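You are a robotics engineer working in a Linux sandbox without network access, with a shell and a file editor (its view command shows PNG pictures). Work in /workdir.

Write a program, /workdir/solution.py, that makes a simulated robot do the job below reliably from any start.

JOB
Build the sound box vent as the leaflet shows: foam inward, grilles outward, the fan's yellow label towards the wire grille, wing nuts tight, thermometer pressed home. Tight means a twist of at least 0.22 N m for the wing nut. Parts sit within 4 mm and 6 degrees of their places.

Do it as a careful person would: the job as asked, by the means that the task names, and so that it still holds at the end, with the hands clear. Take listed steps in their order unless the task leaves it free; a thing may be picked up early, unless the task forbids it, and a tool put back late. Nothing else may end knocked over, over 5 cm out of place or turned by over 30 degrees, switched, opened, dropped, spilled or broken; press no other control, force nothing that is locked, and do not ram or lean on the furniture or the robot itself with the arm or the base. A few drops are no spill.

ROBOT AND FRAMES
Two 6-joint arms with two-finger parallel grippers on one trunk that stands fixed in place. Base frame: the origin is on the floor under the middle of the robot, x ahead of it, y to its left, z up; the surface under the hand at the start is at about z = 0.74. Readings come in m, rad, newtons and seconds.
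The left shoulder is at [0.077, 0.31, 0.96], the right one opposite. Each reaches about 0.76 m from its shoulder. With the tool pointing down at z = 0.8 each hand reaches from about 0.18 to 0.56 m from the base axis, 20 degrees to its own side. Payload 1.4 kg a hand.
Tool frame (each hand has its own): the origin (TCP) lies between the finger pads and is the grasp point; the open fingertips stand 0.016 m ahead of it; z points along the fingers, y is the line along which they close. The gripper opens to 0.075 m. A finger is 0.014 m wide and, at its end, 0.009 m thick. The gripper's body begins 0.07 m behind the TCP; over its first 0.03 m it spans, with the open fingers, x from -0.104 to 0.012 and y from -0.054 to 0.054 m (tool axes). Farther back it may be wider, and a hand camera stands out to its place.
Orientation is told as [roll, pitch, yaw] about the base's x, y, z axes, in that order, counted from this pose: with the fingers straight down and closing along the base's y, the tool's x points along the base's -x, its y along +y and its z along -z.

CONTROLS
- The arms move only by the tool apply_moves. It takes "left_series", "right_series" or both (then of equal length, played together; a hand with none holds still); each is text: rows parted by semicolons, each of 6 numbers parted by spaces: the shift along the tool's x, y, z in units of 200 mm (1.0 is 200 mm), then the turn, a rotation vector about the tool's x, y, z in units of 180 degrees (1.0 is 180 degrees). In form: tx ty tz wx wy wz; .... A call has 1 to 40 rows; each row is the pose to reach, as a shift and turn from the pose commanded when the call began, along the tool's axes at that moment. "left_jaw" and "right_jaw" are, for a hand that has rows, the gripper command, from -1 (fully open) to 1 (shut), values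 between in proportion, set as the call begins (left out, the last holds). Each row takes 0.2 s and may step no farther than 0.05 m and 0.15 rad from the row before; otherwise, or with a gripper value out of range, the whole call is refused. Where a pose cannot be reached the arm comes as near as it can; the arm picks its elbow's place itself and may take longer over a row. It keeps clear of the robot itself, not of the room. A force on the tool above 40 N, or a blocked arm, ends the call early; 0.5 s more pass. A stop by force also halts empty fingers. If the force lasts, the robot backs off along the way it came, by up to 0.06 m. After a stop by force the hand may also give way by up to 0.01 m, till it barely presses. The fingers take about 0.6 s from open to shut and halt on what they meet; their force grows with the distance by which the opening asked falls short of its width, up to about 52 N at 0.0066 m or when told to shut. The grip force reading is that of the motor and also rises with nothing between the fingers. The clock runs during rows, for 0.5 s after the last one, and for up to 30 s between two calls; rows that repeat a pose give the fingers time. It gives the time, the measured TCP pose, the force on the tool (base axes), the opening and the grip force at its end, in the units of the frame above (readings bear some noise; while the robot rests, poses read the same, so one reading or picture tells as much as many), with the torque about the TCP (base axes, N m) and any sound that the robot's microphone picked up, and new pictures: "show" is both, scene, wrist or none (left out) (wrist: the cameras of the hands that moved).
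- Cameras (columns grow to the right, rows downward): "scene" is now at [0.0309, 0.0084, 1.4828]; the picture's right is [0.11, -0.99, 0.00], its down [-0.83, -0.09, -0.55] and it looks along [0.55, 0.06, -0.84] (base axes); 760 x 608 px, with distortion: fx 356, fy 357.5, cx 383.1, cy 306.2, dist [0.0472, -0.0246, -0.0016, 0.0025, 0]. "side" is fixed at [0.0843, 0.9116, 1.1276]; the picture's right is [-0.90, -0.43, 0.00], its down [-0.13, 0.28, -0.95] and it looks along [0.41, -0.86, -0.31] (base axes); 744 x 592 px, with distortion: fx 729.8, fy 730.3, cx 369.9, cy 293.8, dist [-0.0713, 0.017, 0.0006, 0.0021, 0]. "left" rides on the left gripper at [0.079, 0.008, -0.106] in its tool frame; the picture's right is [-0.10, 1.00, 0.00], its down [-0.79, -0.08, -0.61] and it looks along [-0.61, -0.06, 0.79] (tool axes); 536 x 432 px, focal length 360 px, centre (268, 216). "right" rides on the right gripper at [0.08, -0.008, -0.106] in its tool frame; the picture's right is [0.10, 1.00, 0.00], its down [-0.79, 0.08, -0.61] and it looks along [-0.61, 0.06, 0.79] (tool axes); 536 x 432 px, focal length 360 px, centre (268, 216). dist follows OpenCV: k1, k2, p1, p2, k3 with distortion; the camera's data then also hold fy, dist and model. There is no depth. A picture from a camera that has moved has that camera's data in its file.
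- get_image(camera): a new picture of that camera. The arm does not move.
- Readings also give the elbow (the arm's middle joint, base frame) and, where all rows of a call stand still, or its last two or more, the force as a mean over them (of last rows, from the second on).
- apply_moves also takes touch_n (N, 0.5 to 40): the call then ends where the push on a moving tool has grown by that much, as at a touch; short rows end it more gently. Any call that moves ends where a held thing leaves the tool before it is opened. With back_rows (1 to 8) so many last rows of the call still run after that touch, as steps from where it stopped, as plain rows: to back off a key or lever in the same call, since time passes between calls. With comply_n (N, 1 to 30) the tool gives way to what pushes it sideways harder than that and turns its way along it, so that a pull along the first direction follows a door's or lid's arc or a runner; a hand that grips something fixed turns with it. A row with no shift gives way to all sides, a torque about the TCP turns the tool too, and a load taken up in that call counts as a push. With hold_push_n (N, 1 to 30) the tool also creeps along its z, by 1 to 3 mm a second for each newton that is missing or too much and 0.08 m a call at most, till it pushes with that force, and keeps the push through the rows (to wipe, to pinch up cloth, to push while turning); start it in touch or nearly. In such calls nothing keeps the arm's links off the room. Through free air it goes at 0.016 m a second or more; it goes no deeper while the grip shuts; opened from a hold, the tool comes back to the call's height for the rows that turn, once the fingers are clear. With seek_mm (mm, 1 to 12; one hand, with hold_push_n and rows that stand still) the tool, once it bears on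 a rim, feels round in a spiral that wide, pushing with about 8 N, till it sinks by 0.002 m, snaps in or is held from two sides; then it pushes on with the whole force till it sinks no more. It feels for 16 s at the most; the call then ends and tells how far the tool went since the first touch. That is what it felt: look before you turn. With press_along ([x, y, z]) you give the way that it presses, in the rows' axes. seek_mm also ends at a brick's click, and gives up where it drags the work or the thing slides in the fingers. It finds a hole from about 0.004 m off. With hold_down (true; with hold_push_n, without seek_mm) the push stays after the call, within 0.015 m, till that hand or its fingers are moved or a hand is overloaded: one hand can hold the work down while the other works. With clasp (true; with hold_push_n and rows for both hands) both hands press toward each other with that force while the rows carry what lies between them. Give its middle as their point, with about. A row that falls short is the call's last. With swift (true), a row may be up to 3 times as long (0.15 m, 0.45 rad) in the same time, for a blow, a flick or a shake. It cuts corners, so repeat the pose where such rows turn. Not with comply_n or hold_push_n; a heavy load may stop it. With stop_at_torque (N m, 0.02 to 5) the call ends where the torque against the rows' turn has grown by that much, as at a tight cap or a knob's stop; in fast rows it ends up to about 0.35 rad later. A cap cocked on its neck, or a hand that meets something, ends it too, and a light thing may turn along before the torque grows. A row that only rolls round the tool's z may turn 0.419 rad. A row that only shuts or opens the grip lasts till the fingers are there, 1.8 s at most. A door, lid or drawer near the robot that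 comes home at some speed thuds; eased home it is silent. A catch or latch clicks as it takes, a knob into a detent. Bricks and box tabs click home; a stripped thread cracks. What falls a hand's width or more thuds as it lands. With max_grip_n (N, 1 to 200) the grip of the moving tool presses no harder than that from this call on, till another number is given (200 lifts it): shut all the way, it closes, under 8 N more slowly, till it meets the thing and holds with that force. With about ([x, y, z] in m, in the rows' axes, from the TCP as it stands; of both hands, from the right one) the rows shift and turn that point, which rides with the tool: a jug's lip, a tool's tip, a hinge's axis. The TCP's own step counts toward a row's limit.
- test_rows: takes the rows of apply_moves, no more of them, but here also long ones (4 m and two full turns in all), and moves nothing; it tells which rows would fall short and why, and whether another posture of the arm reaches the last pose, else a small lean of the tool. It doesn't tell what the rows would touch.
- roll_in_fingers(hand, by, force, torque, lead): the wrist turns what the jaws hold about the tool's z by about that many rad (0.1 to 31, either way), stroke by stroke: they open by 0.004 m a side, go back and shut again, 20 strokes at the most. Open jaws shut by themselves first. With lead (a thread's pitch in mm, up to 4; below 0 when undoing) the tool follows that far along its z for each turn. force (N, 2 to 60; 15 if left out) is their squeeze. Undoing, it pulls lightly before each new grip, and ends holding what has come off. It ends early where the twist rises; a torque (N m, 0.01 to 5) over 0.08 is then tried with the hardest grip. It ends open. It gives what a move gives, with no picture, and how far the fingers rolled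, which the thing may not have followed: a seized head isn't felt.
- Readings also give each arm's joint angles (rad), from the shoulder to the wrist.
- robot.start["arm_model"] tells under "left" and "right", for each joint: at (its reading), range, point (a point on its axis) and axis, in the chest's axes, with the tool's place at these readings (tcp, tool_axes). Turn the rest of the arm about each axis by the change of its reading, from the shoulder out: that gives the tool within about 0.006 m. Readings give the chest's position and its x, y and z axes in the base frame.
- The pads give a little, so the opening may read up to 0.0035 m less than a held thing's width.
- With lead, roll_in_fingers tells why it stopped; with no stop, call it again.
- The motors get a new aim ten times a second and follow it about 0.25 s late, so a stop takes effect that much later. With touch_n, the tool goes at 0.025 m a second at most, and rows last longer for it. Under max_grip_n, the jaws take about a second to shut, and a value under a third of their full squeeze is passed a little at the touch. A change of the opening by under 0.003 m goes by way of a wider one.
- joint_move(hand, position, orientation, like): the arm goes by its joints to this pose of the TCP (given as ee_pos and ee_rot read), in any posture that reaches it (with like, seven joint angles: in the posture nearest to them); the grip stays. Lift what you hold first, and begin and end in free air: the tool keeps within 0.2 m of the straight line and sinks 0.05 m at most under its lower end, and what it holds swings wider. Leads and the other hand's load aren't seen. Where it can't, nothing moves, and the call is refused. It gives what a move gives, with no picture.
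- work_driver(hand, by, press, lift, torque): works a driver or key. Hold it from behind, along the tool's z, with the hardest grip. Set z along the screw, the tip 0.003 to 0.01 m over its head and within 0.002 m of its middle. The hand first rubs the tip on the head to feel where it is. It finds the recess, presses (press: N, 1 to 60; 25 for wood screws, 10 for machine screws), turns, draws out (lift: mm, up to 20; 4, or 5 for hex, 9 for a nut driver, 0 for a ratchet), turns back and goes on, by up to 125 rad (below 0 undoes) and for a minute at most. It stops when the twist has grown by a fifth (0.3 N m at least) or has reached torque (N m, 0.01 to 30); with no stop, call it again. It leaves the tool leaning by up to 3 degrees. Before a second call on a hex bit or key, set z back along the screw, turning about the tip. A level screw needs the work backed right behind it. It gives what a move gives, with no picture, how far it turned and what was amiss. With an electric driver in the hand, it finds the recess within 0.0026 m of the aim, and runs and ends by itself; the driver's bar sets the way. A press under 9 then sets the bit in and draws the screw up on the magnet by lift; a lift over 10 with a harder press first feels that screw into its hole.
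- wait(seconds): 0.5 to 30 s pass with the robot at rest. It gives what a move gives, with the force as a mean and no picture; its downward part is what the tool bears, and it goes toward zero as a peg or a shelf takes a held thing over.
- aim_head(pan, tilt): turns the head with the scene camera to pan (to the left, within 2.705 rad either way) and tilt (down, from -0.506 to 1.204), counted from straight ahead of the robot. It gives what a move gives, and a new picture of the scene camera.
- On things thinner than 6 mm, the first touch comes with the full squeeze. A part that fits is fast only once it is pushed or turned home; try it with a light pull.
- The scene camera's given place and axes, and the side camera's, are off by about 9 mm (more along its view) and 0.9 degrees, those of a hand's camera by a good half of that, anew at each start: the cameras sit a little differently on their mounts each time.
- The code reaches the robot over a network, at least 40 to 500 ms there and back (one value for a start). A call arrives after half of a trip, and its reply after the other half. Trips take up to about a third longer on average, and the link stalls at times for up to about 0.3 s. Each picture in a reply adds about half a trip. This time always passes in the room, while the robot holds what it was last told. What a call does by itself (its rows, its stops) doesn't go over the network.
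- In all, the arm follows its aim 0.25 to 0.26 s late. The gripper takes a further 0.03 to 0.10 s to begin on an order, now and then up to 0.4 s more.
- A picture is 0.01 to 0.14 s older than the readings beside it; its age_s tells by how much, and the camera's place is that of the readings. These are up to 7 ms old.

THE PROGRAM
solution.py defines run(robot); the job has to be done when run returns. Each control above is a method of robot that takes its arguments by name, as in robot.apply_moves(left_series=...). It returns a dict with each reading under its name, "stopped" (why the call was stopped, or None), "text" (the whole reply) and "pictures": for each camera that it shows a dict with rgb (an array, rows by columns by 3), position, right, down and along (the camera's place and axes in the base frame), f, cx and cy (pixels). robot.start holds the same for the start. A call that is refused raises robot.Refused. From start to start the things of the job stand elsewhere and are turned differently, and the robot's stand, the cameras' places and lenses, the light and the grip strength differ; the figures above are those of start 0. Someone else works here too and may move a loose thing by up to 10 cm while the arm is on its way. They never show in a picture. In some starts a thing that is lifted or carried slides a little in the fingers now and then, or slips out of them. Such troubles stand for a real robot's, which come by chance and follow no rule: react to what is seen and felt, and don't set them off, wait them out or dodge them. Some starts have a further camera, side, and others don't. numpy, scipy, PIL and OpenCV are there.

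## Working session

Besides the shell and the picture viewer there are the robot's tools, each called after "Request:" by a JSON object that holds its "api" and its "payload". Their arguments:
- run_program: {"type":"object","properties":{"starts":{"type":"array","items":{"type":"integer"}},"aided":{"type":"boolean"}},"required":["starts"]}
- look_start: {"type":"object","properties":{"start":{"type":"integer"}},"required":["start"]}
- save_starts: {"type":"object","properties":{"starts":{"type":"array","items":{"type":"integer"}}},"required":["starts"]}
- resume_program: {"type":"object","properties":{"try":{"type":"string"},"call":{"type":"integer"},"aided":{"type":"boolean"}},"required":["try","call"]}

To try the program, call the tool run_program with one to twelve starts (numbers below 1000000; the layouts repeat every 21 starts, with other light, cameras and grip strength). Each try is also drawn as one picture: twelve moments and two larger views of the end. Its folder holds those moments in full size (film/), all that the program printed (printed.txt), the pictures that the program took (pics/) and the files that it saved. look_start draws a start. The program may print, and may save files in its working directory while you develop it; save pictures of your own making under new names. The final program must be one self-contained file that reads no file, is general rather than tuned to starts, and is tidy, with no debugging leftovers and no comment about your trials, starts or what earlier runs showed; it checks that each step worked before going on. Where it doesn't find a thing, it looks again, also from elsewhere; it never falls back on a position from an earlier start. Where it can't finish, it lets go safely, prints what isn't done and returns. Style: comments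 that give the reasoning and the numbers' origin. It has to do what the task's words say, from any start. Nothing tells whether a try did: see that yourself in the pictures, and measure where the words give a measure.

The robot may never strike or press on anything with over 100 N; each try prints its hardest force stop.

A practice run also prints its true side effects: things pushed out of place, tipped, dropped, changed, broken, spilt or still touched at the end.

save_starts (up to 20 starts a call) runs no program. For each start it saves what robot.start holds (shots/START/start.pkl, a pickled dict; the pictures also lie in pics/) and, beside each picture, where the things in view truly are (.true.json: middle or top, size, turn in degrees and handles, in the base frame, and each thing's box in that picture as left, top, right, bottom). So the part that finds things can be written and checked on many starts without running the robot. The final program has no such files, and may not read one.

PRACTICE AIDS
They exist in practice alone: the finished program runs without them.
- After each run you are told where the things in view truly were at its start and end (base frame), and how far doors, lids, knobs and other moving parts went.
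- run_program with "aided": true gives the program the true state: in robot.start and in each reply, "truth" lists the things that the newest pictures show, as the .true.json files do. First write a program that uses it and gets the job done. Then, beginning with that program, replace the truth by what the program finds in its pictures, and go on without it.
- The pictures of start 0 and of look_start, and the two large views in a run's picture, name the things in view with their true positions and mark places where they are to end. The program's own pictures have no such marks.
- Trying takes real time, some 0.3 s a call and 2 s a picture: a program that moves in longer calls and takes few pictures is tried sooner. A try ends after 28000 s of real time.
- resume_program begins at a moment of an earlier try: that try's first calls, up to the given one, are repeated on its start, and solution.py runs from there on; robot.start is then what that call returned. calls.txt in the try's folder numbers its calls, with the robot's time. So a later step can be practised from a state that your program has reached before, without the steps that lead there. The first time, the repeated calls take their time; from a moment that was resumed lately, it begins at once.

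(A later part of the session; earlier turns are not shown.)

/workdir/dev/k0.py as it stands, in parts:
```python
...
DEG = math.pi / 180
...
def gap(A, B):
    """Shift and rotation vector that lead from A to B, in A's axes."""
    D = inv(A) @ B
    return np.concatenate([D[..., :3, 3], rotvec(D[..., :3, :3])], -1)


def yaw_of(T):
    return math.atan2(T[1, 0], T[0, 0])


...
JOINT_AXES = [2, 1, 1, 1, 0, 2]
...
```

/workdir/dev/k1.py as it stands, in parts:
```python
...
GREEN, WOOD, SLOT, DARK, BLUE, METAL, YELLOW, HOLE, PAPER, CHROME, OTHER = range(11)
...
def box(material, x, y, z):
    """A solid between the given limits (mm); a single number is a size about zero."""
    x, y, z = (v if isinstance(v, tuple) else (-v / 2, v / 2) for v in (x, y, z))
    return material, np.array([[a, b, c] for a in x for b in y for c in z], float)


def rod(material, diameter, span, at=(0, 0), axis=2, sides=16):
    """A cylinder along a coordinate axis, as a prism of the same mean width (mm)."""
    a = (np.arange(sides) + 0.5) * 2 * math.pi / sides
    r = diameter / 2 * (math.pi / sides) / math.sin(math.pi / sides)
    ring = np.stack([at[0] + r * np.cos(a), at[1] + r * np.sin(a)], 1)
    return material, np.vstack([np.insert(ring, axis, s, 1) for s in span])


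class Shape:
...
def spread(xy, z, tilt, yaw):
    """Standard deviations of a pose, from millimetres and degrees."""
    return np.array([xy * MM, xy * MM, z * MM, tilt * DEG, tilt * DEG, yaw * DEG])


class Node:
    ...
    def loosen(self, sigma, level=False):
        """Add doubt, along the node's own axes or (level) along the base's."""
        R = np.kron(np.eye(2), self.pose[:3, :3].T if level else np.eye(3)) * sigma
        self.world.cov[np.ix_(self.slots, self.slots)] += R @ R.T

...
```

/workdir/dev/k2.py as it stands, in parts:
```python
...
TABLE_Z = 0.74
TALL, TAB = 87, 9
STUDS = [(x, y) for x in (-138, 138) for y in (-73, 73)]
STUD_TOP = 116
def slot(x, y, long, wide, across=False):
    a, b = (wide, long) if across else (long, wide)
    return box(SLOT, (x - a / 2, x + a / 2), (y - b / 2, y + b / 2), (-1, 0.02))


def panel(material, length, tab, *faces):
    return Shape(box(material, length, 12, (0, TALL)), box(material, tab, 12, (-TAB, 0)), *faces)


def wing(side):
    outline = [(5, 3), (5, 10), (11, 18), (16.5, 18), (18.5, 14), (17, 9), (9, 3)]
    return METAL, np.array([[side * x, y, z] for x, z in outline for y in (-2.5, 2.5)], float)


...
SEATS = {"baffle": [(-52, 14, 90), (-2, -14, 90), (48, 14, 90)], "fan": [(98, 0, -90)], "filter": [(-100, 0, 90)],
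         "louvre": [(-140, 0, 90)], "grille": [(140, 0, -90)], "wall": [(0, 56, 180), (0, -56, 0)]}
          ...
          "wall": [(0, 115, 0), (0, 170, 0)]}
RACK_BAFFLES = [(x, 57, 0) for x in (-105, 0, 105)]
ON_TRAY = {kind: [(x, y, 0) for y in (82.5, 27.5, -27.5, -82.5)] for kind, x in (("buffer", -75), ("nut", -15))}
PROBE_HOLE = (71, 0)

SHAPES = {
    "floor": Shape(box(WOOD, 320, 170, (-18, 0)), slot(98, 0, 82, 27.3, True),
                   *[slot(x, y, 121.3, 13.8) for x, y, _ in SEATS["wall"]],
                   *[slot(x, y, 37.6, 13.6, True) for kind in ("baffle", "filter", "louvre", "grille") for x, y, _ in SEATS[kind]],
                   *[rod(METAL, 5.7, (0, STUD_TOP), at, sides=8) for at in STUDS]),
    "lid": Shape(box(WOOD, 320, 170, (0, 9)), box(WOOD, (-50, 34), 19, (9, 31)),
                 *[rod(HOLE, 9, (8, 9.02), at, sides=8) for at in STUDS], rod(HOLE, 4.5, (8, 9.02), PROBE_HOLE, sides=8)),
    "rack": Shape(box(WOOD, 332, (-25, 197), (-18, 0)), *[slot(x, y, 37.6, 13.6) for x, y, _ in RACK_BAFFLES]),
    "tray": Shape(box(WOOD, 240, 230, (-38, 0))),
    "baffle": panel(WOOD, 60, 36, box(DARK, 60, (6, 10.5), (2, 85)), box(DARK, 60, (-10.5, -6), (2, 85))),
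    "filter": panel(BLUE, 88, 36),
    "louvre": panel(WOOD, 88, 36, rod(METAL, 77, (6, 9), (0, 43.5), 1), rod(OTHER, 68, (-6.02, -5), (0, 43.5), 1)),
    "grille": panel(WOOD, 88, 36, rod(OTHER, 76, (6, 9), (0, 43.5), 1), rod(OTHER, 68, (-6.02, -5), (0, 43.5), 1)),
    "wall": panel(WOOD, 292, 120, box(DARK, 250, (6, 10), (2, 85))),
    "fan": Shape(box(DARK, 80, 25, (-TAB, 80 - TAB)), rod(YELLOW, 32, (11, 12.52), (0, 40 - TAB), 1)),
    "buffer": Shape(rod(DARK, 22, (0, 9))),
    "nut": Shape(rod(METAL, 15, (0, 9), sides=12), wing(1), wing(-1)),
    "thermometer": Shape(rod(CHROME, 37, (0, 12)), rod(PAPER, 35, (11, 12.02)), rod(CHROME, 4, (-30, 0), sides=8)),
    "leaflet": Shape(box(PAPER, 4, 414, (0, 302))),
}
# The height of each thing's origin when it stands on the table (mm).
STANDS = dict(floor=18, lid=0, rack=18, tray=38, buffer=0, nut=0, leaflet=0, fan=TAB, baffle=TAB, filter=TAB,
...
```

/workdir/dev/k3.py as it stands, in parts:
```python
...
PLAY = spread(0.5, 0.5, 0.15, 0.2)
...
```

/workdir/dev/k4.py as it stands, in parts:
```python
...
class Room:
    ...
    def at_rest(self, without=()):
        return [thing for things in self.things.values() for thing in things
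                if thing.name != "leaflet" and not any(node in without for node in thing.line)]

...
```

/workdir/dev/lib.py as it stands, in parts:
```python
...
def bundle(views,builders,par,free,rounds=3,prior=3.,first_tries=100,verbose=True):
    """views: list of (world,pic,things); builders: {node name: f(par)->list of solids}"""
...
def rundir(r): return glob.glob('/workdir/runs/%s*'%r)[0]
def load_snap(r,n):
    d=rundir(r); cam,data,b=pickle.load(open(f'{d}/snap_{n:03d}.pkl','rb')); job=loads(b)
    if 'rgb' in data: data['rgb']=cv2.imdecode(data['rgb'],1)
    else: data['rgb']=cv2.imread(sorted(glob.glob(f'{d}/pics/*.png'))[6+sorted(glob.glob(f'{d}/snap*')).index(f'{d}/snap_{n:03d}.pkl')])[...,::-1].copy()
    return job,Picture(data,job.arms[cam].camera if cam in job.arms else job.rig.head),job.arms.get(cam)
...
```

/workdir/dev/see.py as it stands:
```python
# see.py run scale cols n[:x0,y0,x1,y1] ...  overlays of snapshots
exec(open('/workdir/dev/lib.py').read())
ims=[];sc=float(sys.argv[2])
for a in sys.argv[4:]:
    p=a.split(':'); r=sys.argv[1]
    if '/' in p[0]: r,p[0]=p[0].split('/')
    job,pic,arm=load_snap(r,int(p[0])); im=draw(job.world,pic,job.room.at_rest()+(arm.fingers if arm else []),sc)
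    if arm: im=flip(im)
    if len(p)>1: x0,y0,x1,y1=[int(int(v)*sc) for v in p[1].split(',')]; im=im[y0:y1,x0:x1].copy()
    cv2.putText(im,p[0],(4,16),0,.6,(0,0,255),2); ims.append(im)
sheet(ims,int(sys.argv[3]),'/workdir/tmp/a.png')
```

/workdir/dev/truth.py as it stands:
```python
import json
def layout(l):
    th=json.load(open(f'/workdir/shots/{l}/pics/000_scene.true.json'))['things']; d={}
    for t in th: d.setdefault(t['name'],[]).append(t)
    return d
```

View /workdir/tmp/a.png

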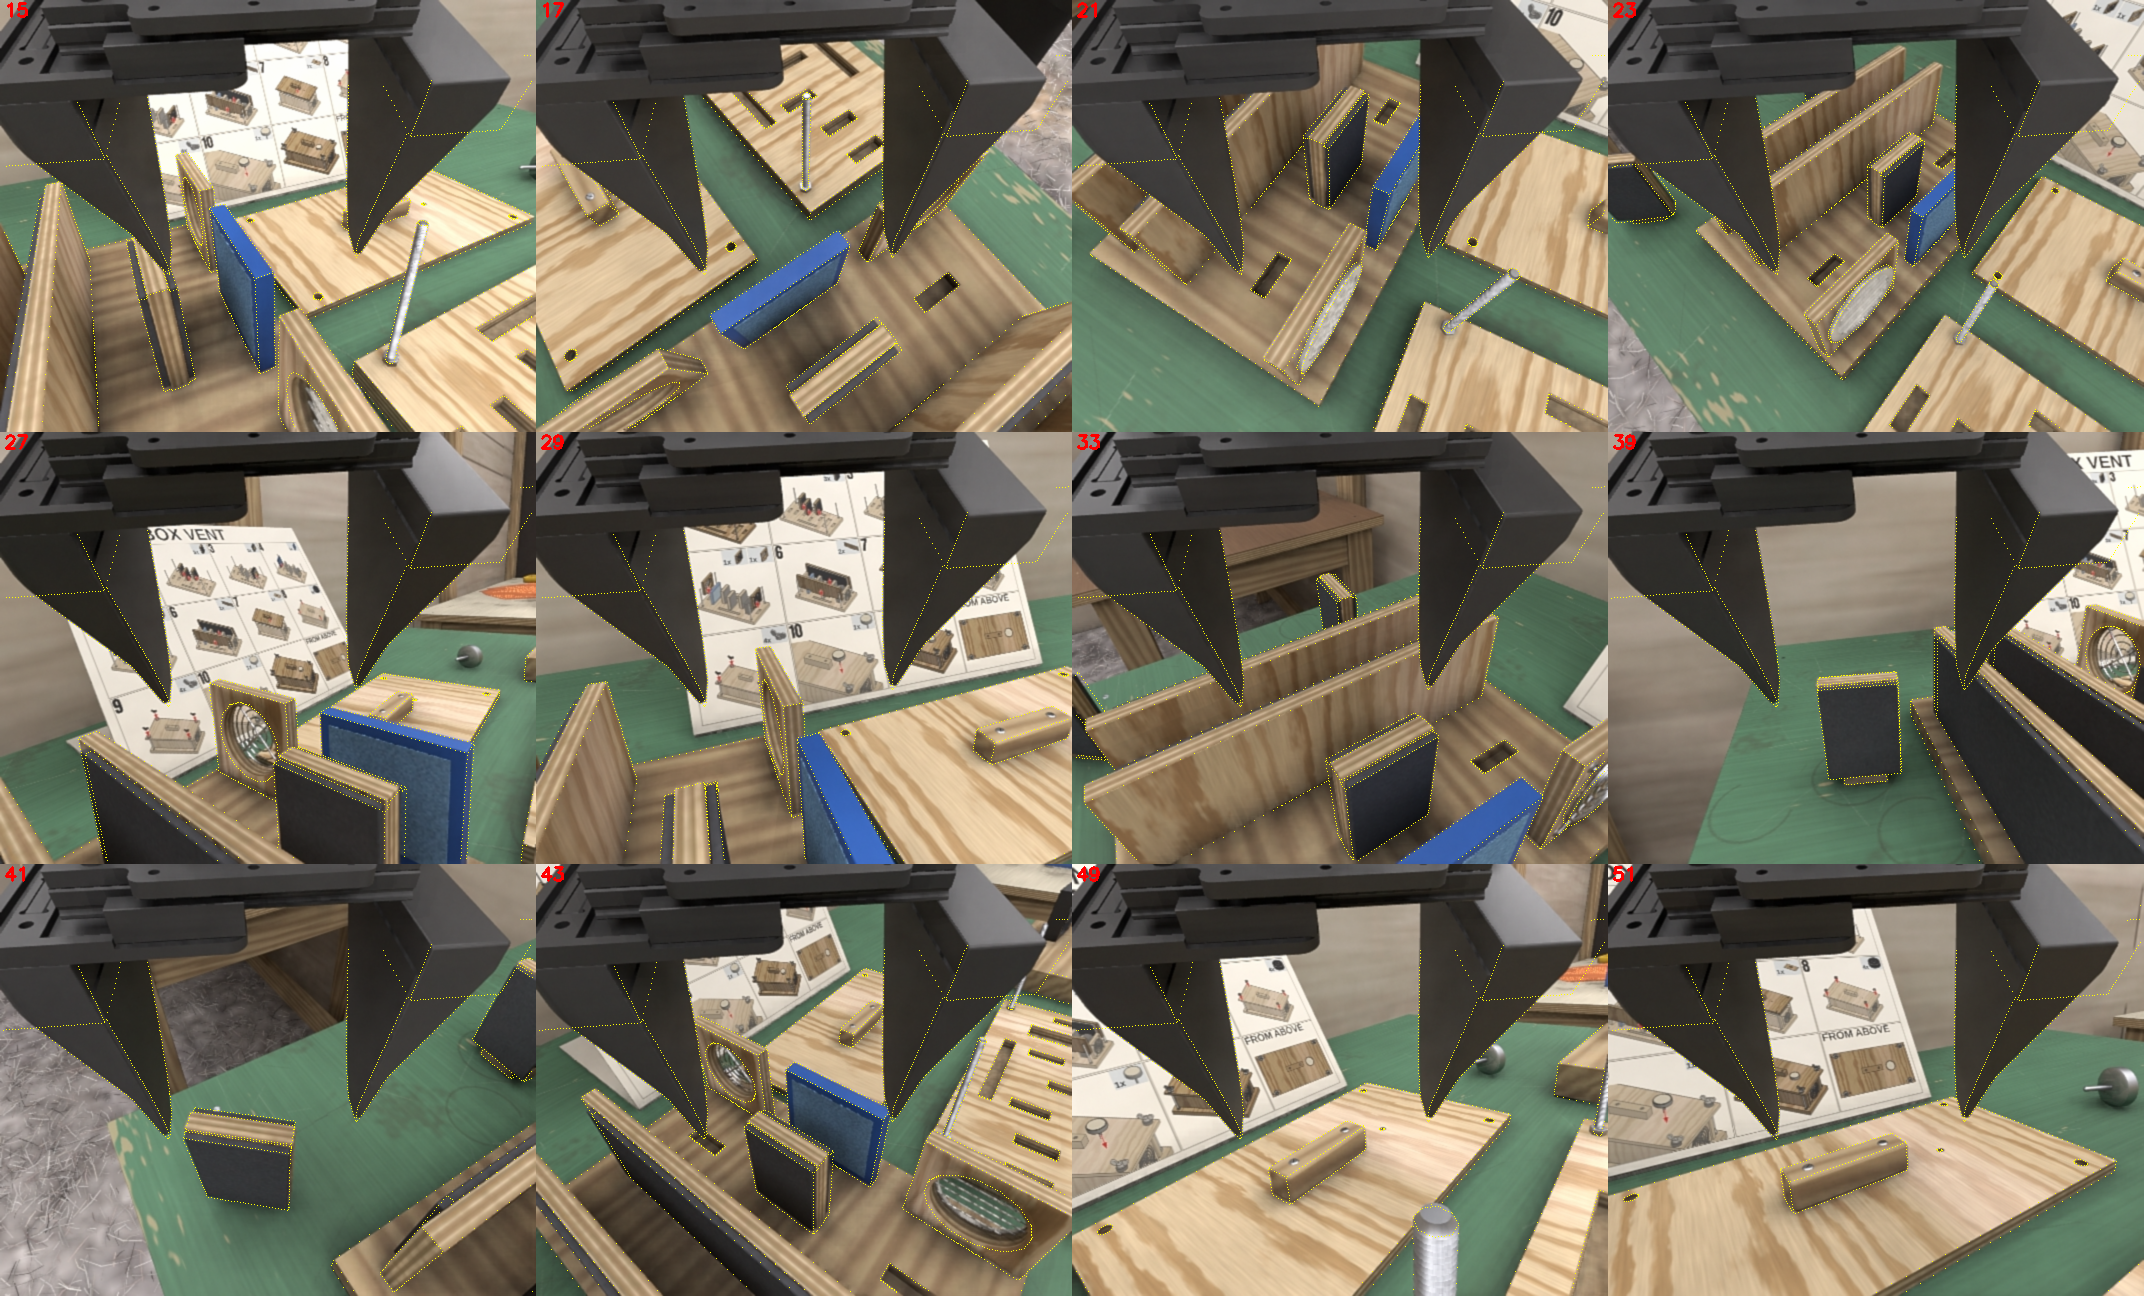

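```bash
cd /workdir; export OMP_NUM_THREADS=1 OPENBLAS_NUM_THREADS=1
cat > tmp/b1.py <<'E'
exec(open('/workdir/dev/lib.py').read())
views=[]
for r in ('010_start47','010_start42'):
    for f in sorted(glob.glob(rundir(r)+'/snap*')):
        job,pic,arm=load_snap(r,int(f[-7:-4])); arm.hand.loosen(3*PLAY)
        th=job.room.at_rest()
        for t in th: t.loosen(spread(1,.05,.3 if t.name in SEATS else .02,.5),True)
        keep=[n for n in job.world.nodes if n.shape is None or n not in [l for a in job.arms.values() for l in a.links]]
        pic.suits=pic.suits.astype(np.float16)
        views.append((job.world,pic,th))
def P(m,p,l,tab,*f,t='core'): return [box(m,p[l],p[t],(0,p['tall'])),box(m,tab,p[t],(-TAB,0)),*f]
def wing2(p,s):
    o=[(5,3),(5,p['wi']),(p['wa'],p['wh']),(p['wb'],p['wh']),(p['ws'],p['wm']),(p['wc'],p['wl']),(9,3)]
    return METAL,np.array([[s*x,y,z] for x,z in o for y in(-p['wt']/2,p['wt']/2)],float)
B=dict(
 baffle=lambda p:P(WOOD,p,'bl',36,*[box(DARK,p['bfl'],(s*p['core']/2,s*p['bft']),(p['bf0'],p['bf1'])) for s in(1,-1)]),
 wall=lambda p:P(WOOD,p,'wl_',120,box(DARK,p['wfl'],(p['core']/2,p['wft']),(p['wf0'],p['wf1']))),
 filter=lambda p:P(BLUE,p,'fl',36,t='ft'),
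 louvre=lambda p:P(WOOD,p,'el',36,rod(METAL,p['ld'],(6,p['lp']),(0,p['lz']),1),rod(OTHER,p['lh'],(-6.02,-5),(0,p['lz']),1)),
 grille=lambda p:P(WOOD,p,'el',36,rod(OTHER,p['gd'],(6,p['gp']),(0,p['lz']),1),rod(OTHER,p['gh'],(-6.02,-5),(0,p['lz']),1)),
 lid=lambda p:[box(WOOD,p['Ll'],p['Lw'],(0,p['Lt'])),box(WOOD,(p['h0'],p['h1']),p['hw'],(p['Lt'],p['hh'])),*[rod(HOLE,p['hd'],(p['Lt']-1,p['Lt']+.02),(np.sign(x)*p['sx'],np.sign(y)*p['sy']),sides=8) for x,y in STUDS],rod(HOLE,p['pd'],(p['Lt']-1,p['Lt']+.02),(p['px'],p['py']),sides=8)],
 rack=lambda p:[box(WOOD,(p['r0'],p['r1']),(p['r2'],p['r3']),(-18,0)),*[slot(s*p['rx'],p['ry'],37.6,13.6) for s in(-1,0,1)]],
 tray=lambda p:[box(WOOD,p['tl'],p['tw'],(-38,p['th']))],
 fan=lambda p:[box(DARK,p['nw'],p['nt'],(-TAB,p['nh']-TAB)),rod(YELLOW,p['nd'],(11,12.52),(0,40-TAB),1)],
 buffer=lambda p:[rod(DARK,p['ud'],(0,p['uh']))],
 nut=lambda p:[rod(METAL,p['kd'],(0,p['kh']),sides=12),wing2(p,1),wing2(p,-1)])
par=dict(tall=87,core=12,bl=60,bfl=59,bft=10.5,bf0=2,bf1=85,wl_=292,wfl=288,wft=10,wf0=2,wf1=85,fl=88,ft=12,el=88,ld=77,lp=9,lz=43.5,lh=68,gd=76,gp=9,gh=68,
 Ll=320,Lw=170,Lt=9,h0=-50,h1=34,hw=19,hh=31,hd=9,sx=138,sy=73,pd=4.5,px=71,py=0,r0=-166,r1=166,r2=-25,r3=197,rx=105,ry=57,tl=240,tw=230,th=0,nw=80,nt=25,nh=80,nd=32,ud=22,uh=9,
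 kd=15,kh=9,wi=10,wa=11,wb=16.5,ws=18.5,wc=17,wh=18,wm=14,wl=9,wt=5)
par=bundle(views,B,par,list(par),rounds=4,first_tries=30)
rel={}
for w,pic,th in views[44:45]+views[-1:]:
    for t in th:
        if t.parent: print(t.name,(t.T[:3,3]*1e3).round(1),round(yaw_of(t.T)/DEG,1),end='; ')
    print()
E
time python tmp/b1.py; python dev/see.py 010_start47 2 4 62:130,150,400,432 64:130,150,400,432 68:130,150,400,432 70:130,150,400,432 74:130,150,400,432 76:130,150,400,432 78:130,150,400,432 80:130,150,400,432
```

```text
round 0 q 0.680 rms 0.542 step 1.69
round 1 q 0.702 rms 0.478 step 1.19
round 2 q 0.707 rms 0.470 step 0.81
round 3 q 0.711 rms 0.467 step 0.80
tall 86.54(0.06), core 11.76(0.02), bl 59.77(0.07), bfl 57.81(0.07), bft 10.45(0.02), bf0 3.25(0.13), bf1 84.57(0.07), wl_ 293.06(0.29), wfl 286.69(0.38), wft 10.32(0.03), wf0 0.12(0.37), wf1 84.72(0.08), fl 87.59(0.11), ft 11.75(0.03), el 88.11(0.08), ld 74.30(0.14), lp 8.80(0.05), lz 43.30(0.07), lh 64.40(0.14), gd 73.02(0.15), gp 8.64(0.06), gh 64.47(0.14), Ll 321.84(0.14), Lw 171.46(0.10), Lt 7.99(0.04), h0 -49.65(0.08), h1 34.69(0.08), hw 20.84(0.07), hh 28.36(0.06), hd 8.32(0.08), sx 138.83(0.08), sy 73.57(0.07), pd 5.61(0.20), px 72.45(0.14), py 0.05(0.15), r0 -165.83(0.10), r1 166.63(0.12), r2 -25.08(0.09), r3 196.53(0.14), rx 105.65(0.09), ry 57.45(0.09), tl 241.85(0.17), tw 231.88(0.16), th -2.10(0.07), nw 79.42(0.11), nt 24.80(0.06), nh 79.41(0.11), nd 32.00(3.00), ud 21.94(0.04), uh 7.95(0.07), kd 14.13(0.05), kh 8.89(0.08), wi 8.60(0.17), wa 9.75(0.06), wb 16.79(0.06), ws 18.86(0.06), wc 15.20(0.18), wh 17.08(0.08), wm 12.28(0.18), wl 5.37(0.23), wt 3.53(0.04)
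filter [-0.4 -0.5 -0. ] 0.1; louvre [-118.5    0.1    0. ] -179.9; grille [118.9  -0.2   0. ] 179.9; wall [  0.  114.2  -0.1] 0.1; wall [ -0. 170.  -0.] -0.0; buffer [-75.   82.5  -0. ] 0.0; buffer [-75.   27.5   0. ] 0.0; buffer [-75.  -27.5  -0. ] -0.0; buffer [-75.  -82.5  -0. ] 0.0; nut [-15.   82.5  -0. ] 0.0; nut [-15.   27.5   0. ] 0.0; nut [-15.  -27.5   0. ] 0.0; nut [-15.  -82.5  -0. ] -0.0; baffle [-105.   57.   -0.] 0.0; 
filter [-0.1 -0.1 -0.5] -0.1; louvre [-118.1    0.4   -0.6] -179.5; grille [118.2   0.5  -0.7] 179.4; wall [ -0.3 115.6  -0.1] 0.1; wall [ -0.  170.7  -0.3] 0.1; buffer [-75.2  82.8  -0. ] 0.1; buffer [-75.2  27.8   0. ] -0.0; buffer [-75.2 -27.3   0.1] -0.0; buffer [-75.2 -82.6   0.1] -0.0; nut [-16.   85.   -0.2] -0.2; nut [-15.1  27.7  -0.1] -0.2; nut [-15.  -27.   -0.1] -0.9; nut [-15.1 -82.   -0. ] -0.7; baffle [-105.2   57.4    0.2] 0.2; 
real	2m21.335s
user	2m15.478s
sys	0m1.447s
```

View /workdir/tmp/a.png

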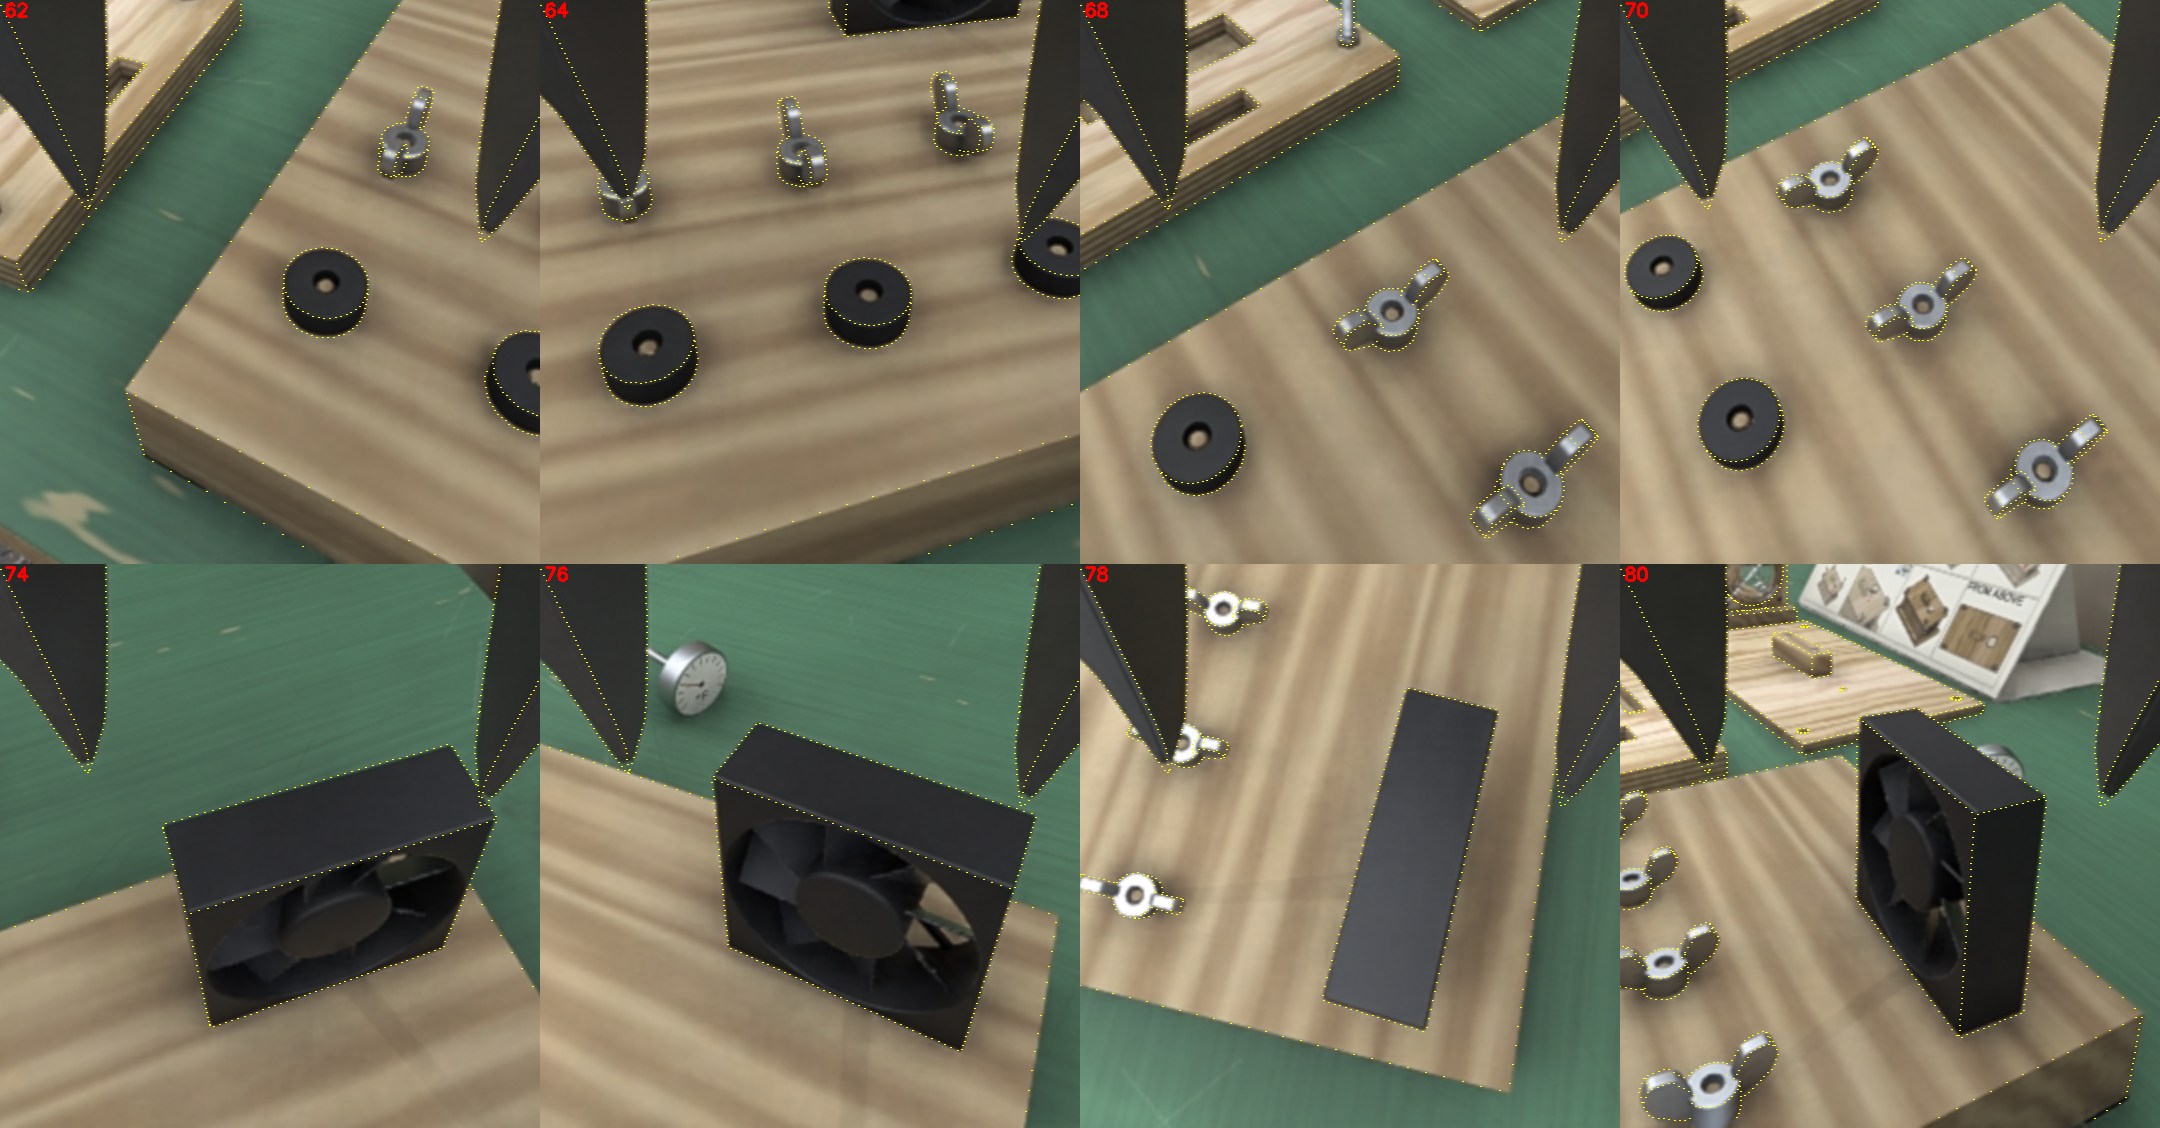

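```bash
cd /workdir; export OMP_NUM_THREADS=1 OPENBLAS_NUM_THREADS=1
python - <<'E'
import sys; sys.path.insert(0,'dev')
from truth import layout
for k,v in layout(0).items(): print(k,v[0]['size'],v[0].get('foot_top_z'),v[0].get('handles'))
E
sed -i "s/^par=bundle.*/par.update(bfl=58,bf0=3,bf1=85,wfl=286,wft=10.4,wf0=2,ld=74,lh=64,gd=73,gh=64,hw=20,hh=30,hd=8,pd=5.5,px=72,uh=8,kd=14,wi=8.6,wa=9.7,wb=16.7,ws=18.7,wc=15.2,wh=17.3,wm=12.3,wl=5.4,wt=3.5)\npar=bundle(views,B,par,[k for k in par if k not in 'tall core bl wl_ fl ft el Ll Lw sx sy nw nt nh ud tl tw'.split()],rounds=4,first_tries=30)/" tmp/b1.py; time python tmp/b1.py | head -5
```

```text
vent floor [0.32, 0.17, 0.134] [0.74, 0.874] None
side wall [0.292, 0.016, 0.096] [0.749, 0.845] None
foam baffle [0.06, 0.021, 0.096] [0.749, 0.845] None
louvre panel [0.088, 0.015, 0.096] [0.749, 0.845] None
wire grille panel [0.088, 0.015, 0.096] [0.749, 0.845] None
blue dust filter [0.088, 0.012, 0.096] [0.749, 0.845] None
cooling fan [0.08, 0.025, 0.08] [0.778, 0.858] None
vent lid [0.32, 0.17, 0.031] [0.74, 0.771] None
rubber buffer [0.022, 0.021, 0.009] [0.778, 0.787] None
wing nut [0.037, 0.015, 0.018] [0.778, 0.796] None
round 0 q 0.701 rms 0.498 step 1.24
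round 1 q 0.708 rms 0.481 step 0.70
round 2 q 0.710 rms 0.476 step 0.50
round 3 q 0.710 rms 0.470 step 0.32
bfl 57.83(0.06), bft 10.49(0.02), bf0 3.42(0.13), bf1 85.02(0.05), wfl 285.20(0.27), wft 10.39(0.03), wf0 0.80(0.35), wf1 85.08(0.06), ld 73.73(0.14), lp 9.04(0.05), lz 44.68(0.06), lh 61.59(0.12), gd 70.53(0.14), gp 9.03(0.06), gh 61.98(0.11), Lt 8.28(0.04), h0 -49.31(0.08), h1 34.55(0.08), hw 20.85(0.07), hh 28.34(0.05), hd 8.24(0.08), pd 5.57(0.20), px 72.12(0.14), py -0.02(0.15), r0 -166.10(0.09), r1 166.76(0.11), r2 -25.26(0.09), r3 196.98(0.14), rx 105.79(0.08), ry 57.42(0.09), th -1.53(0.06), nd 32.00(3.00), uh 7.86(0.06), kd 13.98(0.05), kh 9.02(0.08), wi 8.64(0.18), wa 9.58(0.06), wb 16.87(0.06), ws 18.74(0.07), wc 15.06(0.20), wh 17.10(0.08), wm 12.15(0.19), wl 5.34(0.24), wt 3.51(0.04)
real	1m44.450s
user	1m43.500s
sys	0m0.917s
```

```bash
cd /workdir; export OMP_NUM_THREADS=1 OPENBLAS_NUM_THREADS=1
python - <<'E'
import re
p='/workdir/dev/k2.py'; s=open(p).read()
a=s.index('SHAPES = {'); b=s.index('# The height of each')
s=s[:a]+'''SHAPES = {
    "floor": Shape(box(WOOD, 320, 170, (-18, 0)), slot(98, 0, 82, 27.3, True),
                   *[slot(x, y, 121.3, 13.8) for x, y, _ in SEATS["wall"]],
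                   *[slot(x, y, 37.6, 13.6, True) for kind in ("baffle", "filter", "louvre", "grille") for x, y, _ in SEATS[kind]],
                   *[rod(METAL, 5.7, (0, STUD_TOP - 0.5), at, sides=8) for at in STUDS]),
    "lid": Shape(box(WOOD, 320.5, 170.5, (0.5, LID)), box(WOOD, (-49.5, 34.5), 20.4, (LID, 29)),
                 *[rod(HOLE, 8.2, (8, LID + 0.02), at, sides=8) for at in STUDS], rod(HOLE, 5.6, (8, LID + 0.02), PROBE_HOLE, sides=8)),
    "rack": Shape(box(WOOD, 332.5, (-25, 197), (-18, 0)), *[slot(x, y, 37.6, 13.6) for x, y, _ in RACK_BAFFLES]),
    "tray": Shape(box(WOOD, 241, 231, (-37, 0))),
    "baffle": panel(WOOD, 60, 36, *[box(DARK, 58, (6 * side, 10.5 * side), (3, 85)) for side in (1, -1)]),
    "filter": panel(BLUE, 88, 36),
    "louvre": panel(WOOD, 88, 36, rod(METAL, 74, (6, 9), (0, 44), 1), rod(OTHER, 63, (-6.02, -5), (0, 44), 1)),
    "grille": panel(WOOD, 88, 36, rod(OTHER, 72, (6, 9), (0, 44), 1), rod(OTHER, 63, (-6.02, -5), (0, 44), 1)),
    "wall": panel(WOOD, 292, 120, box(DARK, 286, (6, 10.4), (2, 85))),
    "fan": Shape(box(DARK, 79.8, 24.9, (-TAB, 79.8 - TAB)), rod(YELLOW, 32, (11, 12.47), (0, 40 - TAB), 1)),
    "buffer": Shape(rod(DARK, 22, (0, 8))),
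    "nut": Shape(rod(METAL, 14, (0, 9), sides=12), wing(1), wing(-1)),
    "thermometer": Shape(rod(CHROME, 37, (0, 12)), rod(PAPER, 35, (11, 12.02)), rod(CHROME, 4, (-30, 0), sides=8)),
    "leaflet": Shape(box(PAPER, 4, 414, (0, 302))),
}
'''+s[b:]
s=s.replace("TALL, TAB = 87, 9","TALL, TAB, LID = 87, 9, 9").replace("PROBE_HOLE = (71, 0)","PROBE_HOLE = (72, 0)").replace("for x in (-105, 0, 105)","for x in (-105.7, 0, 105.7)").replace("(x, 57, 0)","(x, 57.3, 0)")
s=s.replace("[(5, 3), (5, 10), (11, 18), (16.5, 18), (18.5, 14), (17, 9), (9, 3)]","[(5, 3), (5, 8.6), (9.6, 17.2), (16.8, 17.2), (18.7, 12.2), (15.1, 5.3), (9, 3)]").replace("(-2.5, 2.5)","(-1.8, 1.8)")
open(p,'w').write(s)
E
for s in 47 42; do grep glance runs/010_start$s/out.txt | awk '{$1="";$3="";$4="";printf "%s |", $0; if (NR%4==0) print ""}' | sed 's/left/L/g;s/right/R/g'; done
cat > tmp/x.py <<'E'
exec(open('/workdir/dev/lib.py').read())
for r,ns in (('009',(13,31,55)),('010_start47',(13,31,59,94)),('010_start42',(13,31,59,94))):
  for n in ns:
    job,pic,arm=load_snap(r,n)
    for a in job.arms.values(): print(r,n,a.name,(a.offsets/DEG).round(2),(np.sqrt(np.diag(job.world.cov)[[l.slots[3+x] for l,x in zip(a.links,JOINT_AXES)]])/DEG).round(2),(gap(np.eye(4),a.camera.T)*[1e3,1e3,1e3,57,57,57]).round(1))
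E
python tmp/x.py
```

```text
 R   [-0.1 -2.3 1.8] [-1.7 0.7 3.1] | R   [0.8 1.3 -2.4] [-0.4 -0.1 0.4] | L   [0.0 5.6 0.0] [-1.0 0.6 1.2] | L   [-0.0 -1.4 -2.5] [0.3 0.2 -0.8] |
 L   [-2.7 -0.8 -0.4] [0.5 -0.5 0.8] | L   [2.0 -0.2 0.6] [0.2 -0.6 0.4] | L   [2.0 -0.8 -1.5] [-0.2 0.3 -0.4] | L   [-2.6 0.1 -0.7] [0.0 -0.0 0.3] |
 L   [-1.3 0.1 -0.1] [-0.1 0.0 -0.9] | L   [0.5 -1.7 -1.3] [0.3 0.1 -0.1] | L   [-2.2 -0.3 0.1] [0.8 -0.5 0.6] | L   [0.2 0.8 -1.3] [0.1 0.4 -0.4] |
 L   [3.7 -2.5 -0.6] [0.6 1.5 0.1] | L   [1.5 -2.7 -0.3] [-0.1 0.5 -0.2] | L   [0.3 -2.8 -0.5] [0.3 0.3 0.6] | L   [-1.2 -1.7 1.1] [0.3 -0.4 -0.4] |
 L   [1.2 1.2 -2.5] [0.9 -0.5 -0.1] | L   [1.7 -2.7 -1.2] [-0.1 0.3 -0.6] | L   [0.0 2.5 -2.1] [-0.0 -0.3 0.5] | L   [2.5 -1.6 -0.4] [0.6 0.0 -0.2] |
 L   [0.9 0.6 -1.1] [0.7 0.1 0.1] | L   [4.9 0.2 -0.2] [-0.0 0.6 0.1] | L   [1.8 2.5 0.3] [-0.2 -0.0 -0.0] | L   [6.3 2.3 0.7] [-0.6 1.0 0.0] |
 L   [3.3 1.3 2.4] [-0.5 0.3 0.4] | L   [0.8 2.1 0.7] [-0.7 -0.2 -0.4] | L   [-0.4 1.8 -0.0] [-0.1 -1.1 0.2] | R   [-2.3 -0.3 -0.1] [-0.1 -0.6 -0.2] |
 R   [1.4 0.5 -0.2] [-0.4 0.1 0.3] | R   [-1.6 0.4 -0.5] [0.2 -0.1 -1.5] | R   [0.7 1.3 -0.5] [0.1 0.3 1.0] | R   [1.1 0.4 -0.5] [-0.2 0.2 -0.7] |
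 R   [-0.0 1.5 -0.7] [-0.4 0.1 0.5] | R   [2.4 -0.8 -1.4] [-0.1 1.0 0.2] | R   [-3.5 -0.9 0.7] [0.2 -0.7 -1.3] | R   [1.4 0.4 -0.3] [0.2 0.2 -0.0] |
 R   [-1.0 -0.1 -1.4] [0.2 -0.4 0.1] | R   [0.2 1.1 -1.3] [0.0 0.7 0.3] | R   [0.7 2.0 1.5] [0.2 0.1 0.2] | R   [1.8 -2.1 3.0] [0.5 0.2 0.1] |
 R   [2.0 0.6 0.8] [-0.3 0.6 -1.0] | R   [1.7 -2.0 1.7] [0.3 0.2 0.2] | R   [-0.4 1.6 0.1] [0.0 0.6 -0.8] | R   [1.1 -1.6 -1.0] [0.5 0.3 0.7] |
 R   [13.2 -7.2 0.5] [-0.8 3.5 0.1] | R   [0.3 7.1 -2.3] [-0.3 -0.4 1.0] | L   [9.2 -4.0 0.7] [2.6 2.3 -0.5] | L   [0.5 2.0 -1.1] [-0.1 -0.3 -0.1] |
 L   [-1.0 -0.5 -0.1] [0.3 -0.1 0.2] | L   [-0.2 -0.2 -1.6] [-0.0 -0.4 -0.4] | L   [1.2 0.1 0.0] [0.3 -0.0 -0.3] | L   [0.4 -2.2 -0.2] [0.2 -0.1 -0.4] |
 L   [-0.0 0.7 -0.2] [-0.1 -0.2 -0.2] | L   [-0.5 -0.3 -0.7] [0.1 0.0 0.3] | L   [0.6 -1.1 -2.1] [0.0 0.2 0.0] | L   [-2.1 1.7 -1.1] [-0.2 -0.5 -0.7] |
 L   [-0.3 -0.6 -0.3] [0.3 -0.1 0.3] | L   [0.8 -0.5 -2.6] [0.1 0.3 0.1] | L   [-0.2 3.1 -4.2] [0.3 -0.1 0.1] | L   [-0.9 0.1 -2.6] [-0.2 0.0 -0.2] |
 L   [-0.1 -1.0 -1.4] [0.5 -0.0 0.1] | L   [0.2 0.6 -2.0] [-0.1 0.4 -0.0] | L   [-1.5 1.0 -0.4] [0.1 0.1 -0.3] | L   [-1.2 -0.5 -2.9] [-0.2 -0.3 -0.2] |
 L   [0.5 0.6 -2.6] [-0.0 0.5 -0.2] | L   [2.6 -2.0 1.9] [-0.1 0.4 0.4] | L   [1.1 2.2 2.4] [-0.3 0.3 0.1] | L   [2.9 1.2 3.5] [-0.1 0.4 0.5] |
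 L   [3.0 1.5 2.0] [-0.1 0.5 0.1] | L   [2.3 0.7 1.6] [-0.2 0.3 -0.0] | L   [-0.1 1.9 1.6] [-0.2 -0.0 -0.3] | R   [-2.5 1.4 -1.2] [-0.1 -0.2 -0.1] |
 R   [-0.6 -0.1 1.8] [-0.5 0.3 -0.0] | R   [-0.1 0.8 -1.8] [0.1 0.5 0.1] | R   [-1.4 0.4 1.4] [0.2 -0.1 0.1] | R   [-0.6 -1.0 0.9] [-0.1 0.3 0.0] |
 R   [0.9 -1.2 -0.5] [0.2 0.0 0.0] | R   [1.5 -1.5 0.2] [0.2 0.1 0.1] | R   [4.5 -2.6 1.8] [0.2 0.8 -0.1] | R   [0.0 0.0 0.0] [0.0 0.0 0.0] |
 R   [0.4 2.3 -1.5] [-0.1 0.3 -0.2] | R   [0.0 0.6 0.4] [-0.3 0.2 0.2] | R   [2.4 1.2 0.6] [-0.1 0.2 -0.3] | R   [1.7 -2.4 0.4] [0.1 0.1 0.0] |
 R   [2.6 0.9 0.2] [0.0 0.5 -0.1] | R   [3.5 0.7 1.7] [0.1 0.6 -0.0] | R   [0.7 -0.2 0.7] [0.1 -0.1 -0.1] | R   [-0.5 -1.7 2.1] [0.1 -0.1 -0.1] |
009 13 left [ 0.23  0.17 -0.42  0.82  0.4  -1.04] [0.14 0.28 0.48 0.33 0.18 0.27] [-3.3  1.3 -5.3 -0.   0.1  0.4]
009 13 right [-0.77  0.56 -0.62  0.88  1.87 -2.24] [0.14 0.29 0.47 0.31 0.17 0.27] [ 1.9  0.   1.8 -0.1  0.3  0. ]
009 31 left [ 0.2  -0.15 -0.08  0.83  0.29 -0.91] [0.12 0.26 0.45 0.31 0.15 0.21] [-3.6  1.4 -5.4  0.1  0.2  0.3]
009 31 right [-0.62  0.49 -0.4   1.    1.73 -2.29] [0.11 0.2  0.33 0.22 0.12 0.19] [ 1.6  0.1  1.8 -0.1  0.4  0. ]
009 55 left [ 0.28  0.27 -0.75  1.46  0.08 -1.05] [0.11 0.19 0.33 0.22 0.12 0.16] [-4.   0.8 -5.8 -0.3  0.3  0.3]
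009 55 right [-0.57  0.45 -0.33  0.98  1.72 -2.27] [0.09 0.2  0.33 0.22 0.12 0.19] [ 1.6  0.1  1.8 -0.1  0.4  0. ]
010_start47 13 left [ 0.22 -0.16  0.11  0.45  0.69 -0.74] [0.14 0.27 0.48 0.32 0.17 0.26] [-3.4  1.8 -5.2  0.2  0.   0.4]
010_start47 13 right [-0.64  0.4  -0.44  0.8   1.91 -2.19] [0.14 0.28 0.44 0.31 0.18 0.27] [ 2.   0.2  1.8 -0.   0.3  0.1]
010_start47 31 left [ 0.33  0.34 -0.85  1.31  0.34 -0.75] [0.12 0.19 0.33 0.2  0.1  0.17] [-3.6  1.2 -5.3 -0.1  0.1  0.4]
010_start47 31 right [-0.63  0.37 -0.41  0.84  1.9  -2.08] [0.13 0.28 0.43 0.3  0.18 0.27] [ 2.   0.2  1.8 -0.1  0.3  0.1]
010_start47 59 left [ 0.36 -0.01 -0.23  1.22  0.29 -0.67] [0.1  0.12 0.21 0.14 0.08 0.12] [-3.7  0.9 -5.5 -0.2  0.1  0.4]
010_start47 59 right [-0.58  0.27 -0.31  0.9   1.91 -1.99] [0.12 0.27 0.43 0.3  0.17 0.26] [ 1.9  0.1  1.8 -0.1  0.3  0.1]
010_start47 94 left [ 0.38 -0.   -0.26  1.25  0.3  -0.69] [0.08 0.12 0.21 0.14 0.08 0.12] [-3.6  0.9 -5.5 -0.2  0.1  0.4]
010_start47 94 right [-0.6   0.41 -0.55  1.12  2.02 -1.86] [0.08 0.13 0.21 0.14 0.08 0.13] [ 1.9  0.1  1.7 -0.1  0.3  0.1]
010_start42 13 left [ 0.62  0.16  0.27  1.66 -2.81 -0.1 ] [0.16 0.28 0.45 0.29 0.17 0.3 ] [ 1.   4.  -2.9 -0.5 -0.1  0.1]
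010_start42 13 right [-0.93 -0.08  0.67  2.63  0.6  -0.2 ] [0.16 0.25 0.41 0.3  0.18 0.28] [-2.8  0.7  0.3  0.1  0.1 -0.4]
010_start42 31 left [ 0.64  0.23  0.1   1.91 -2.76  0.06] [0.13 0.17 0.25 0.17 0.1  0.18] [ 1.2  3.3 -2.8 -0.9 -0.2  0.2]
010_start42 31 right [-0.93 -0.08  0.65  2.64  0.55 -0.23] [0.15 0.24 0.39 0.29 0.18 0.27] [-2.8  0.7  0.3  0.1  0.1 -0.4]
010_start42 59 left [ 0.58  0.47 -0.25  2.24 -2.8   0.1 ] [0.1  0.11 0.18 0.13 0.07 0.12] [ 1.3  3.2 -2.9 -1.  -0.2  0.2]
010_start42 59 right [-1.   -0.17  0.74  2.66  0.51 -0.23] [0.13 0.23 0.37 0.29 0.18 0.26] [-2.8  0.7  0.3  0.1  0.1 -0.4]
010_start42 94 left [ 0.54  0.48 -0.28  2.31 -2.78 -0.  ] [0.08 0.11 0.17 0.12 0.07 0.12] [ 1.3  3.2 -2.9 -1.  -0.2  0.2]
010_start42 94 right [-1.04  0.32  0.08  3.45  0.64 -0.44] [0.08 0.13 0.21 0.14 0.08 0.13] [-3.1  0.2  0.3 -0.2  0.2 -0.5]
```

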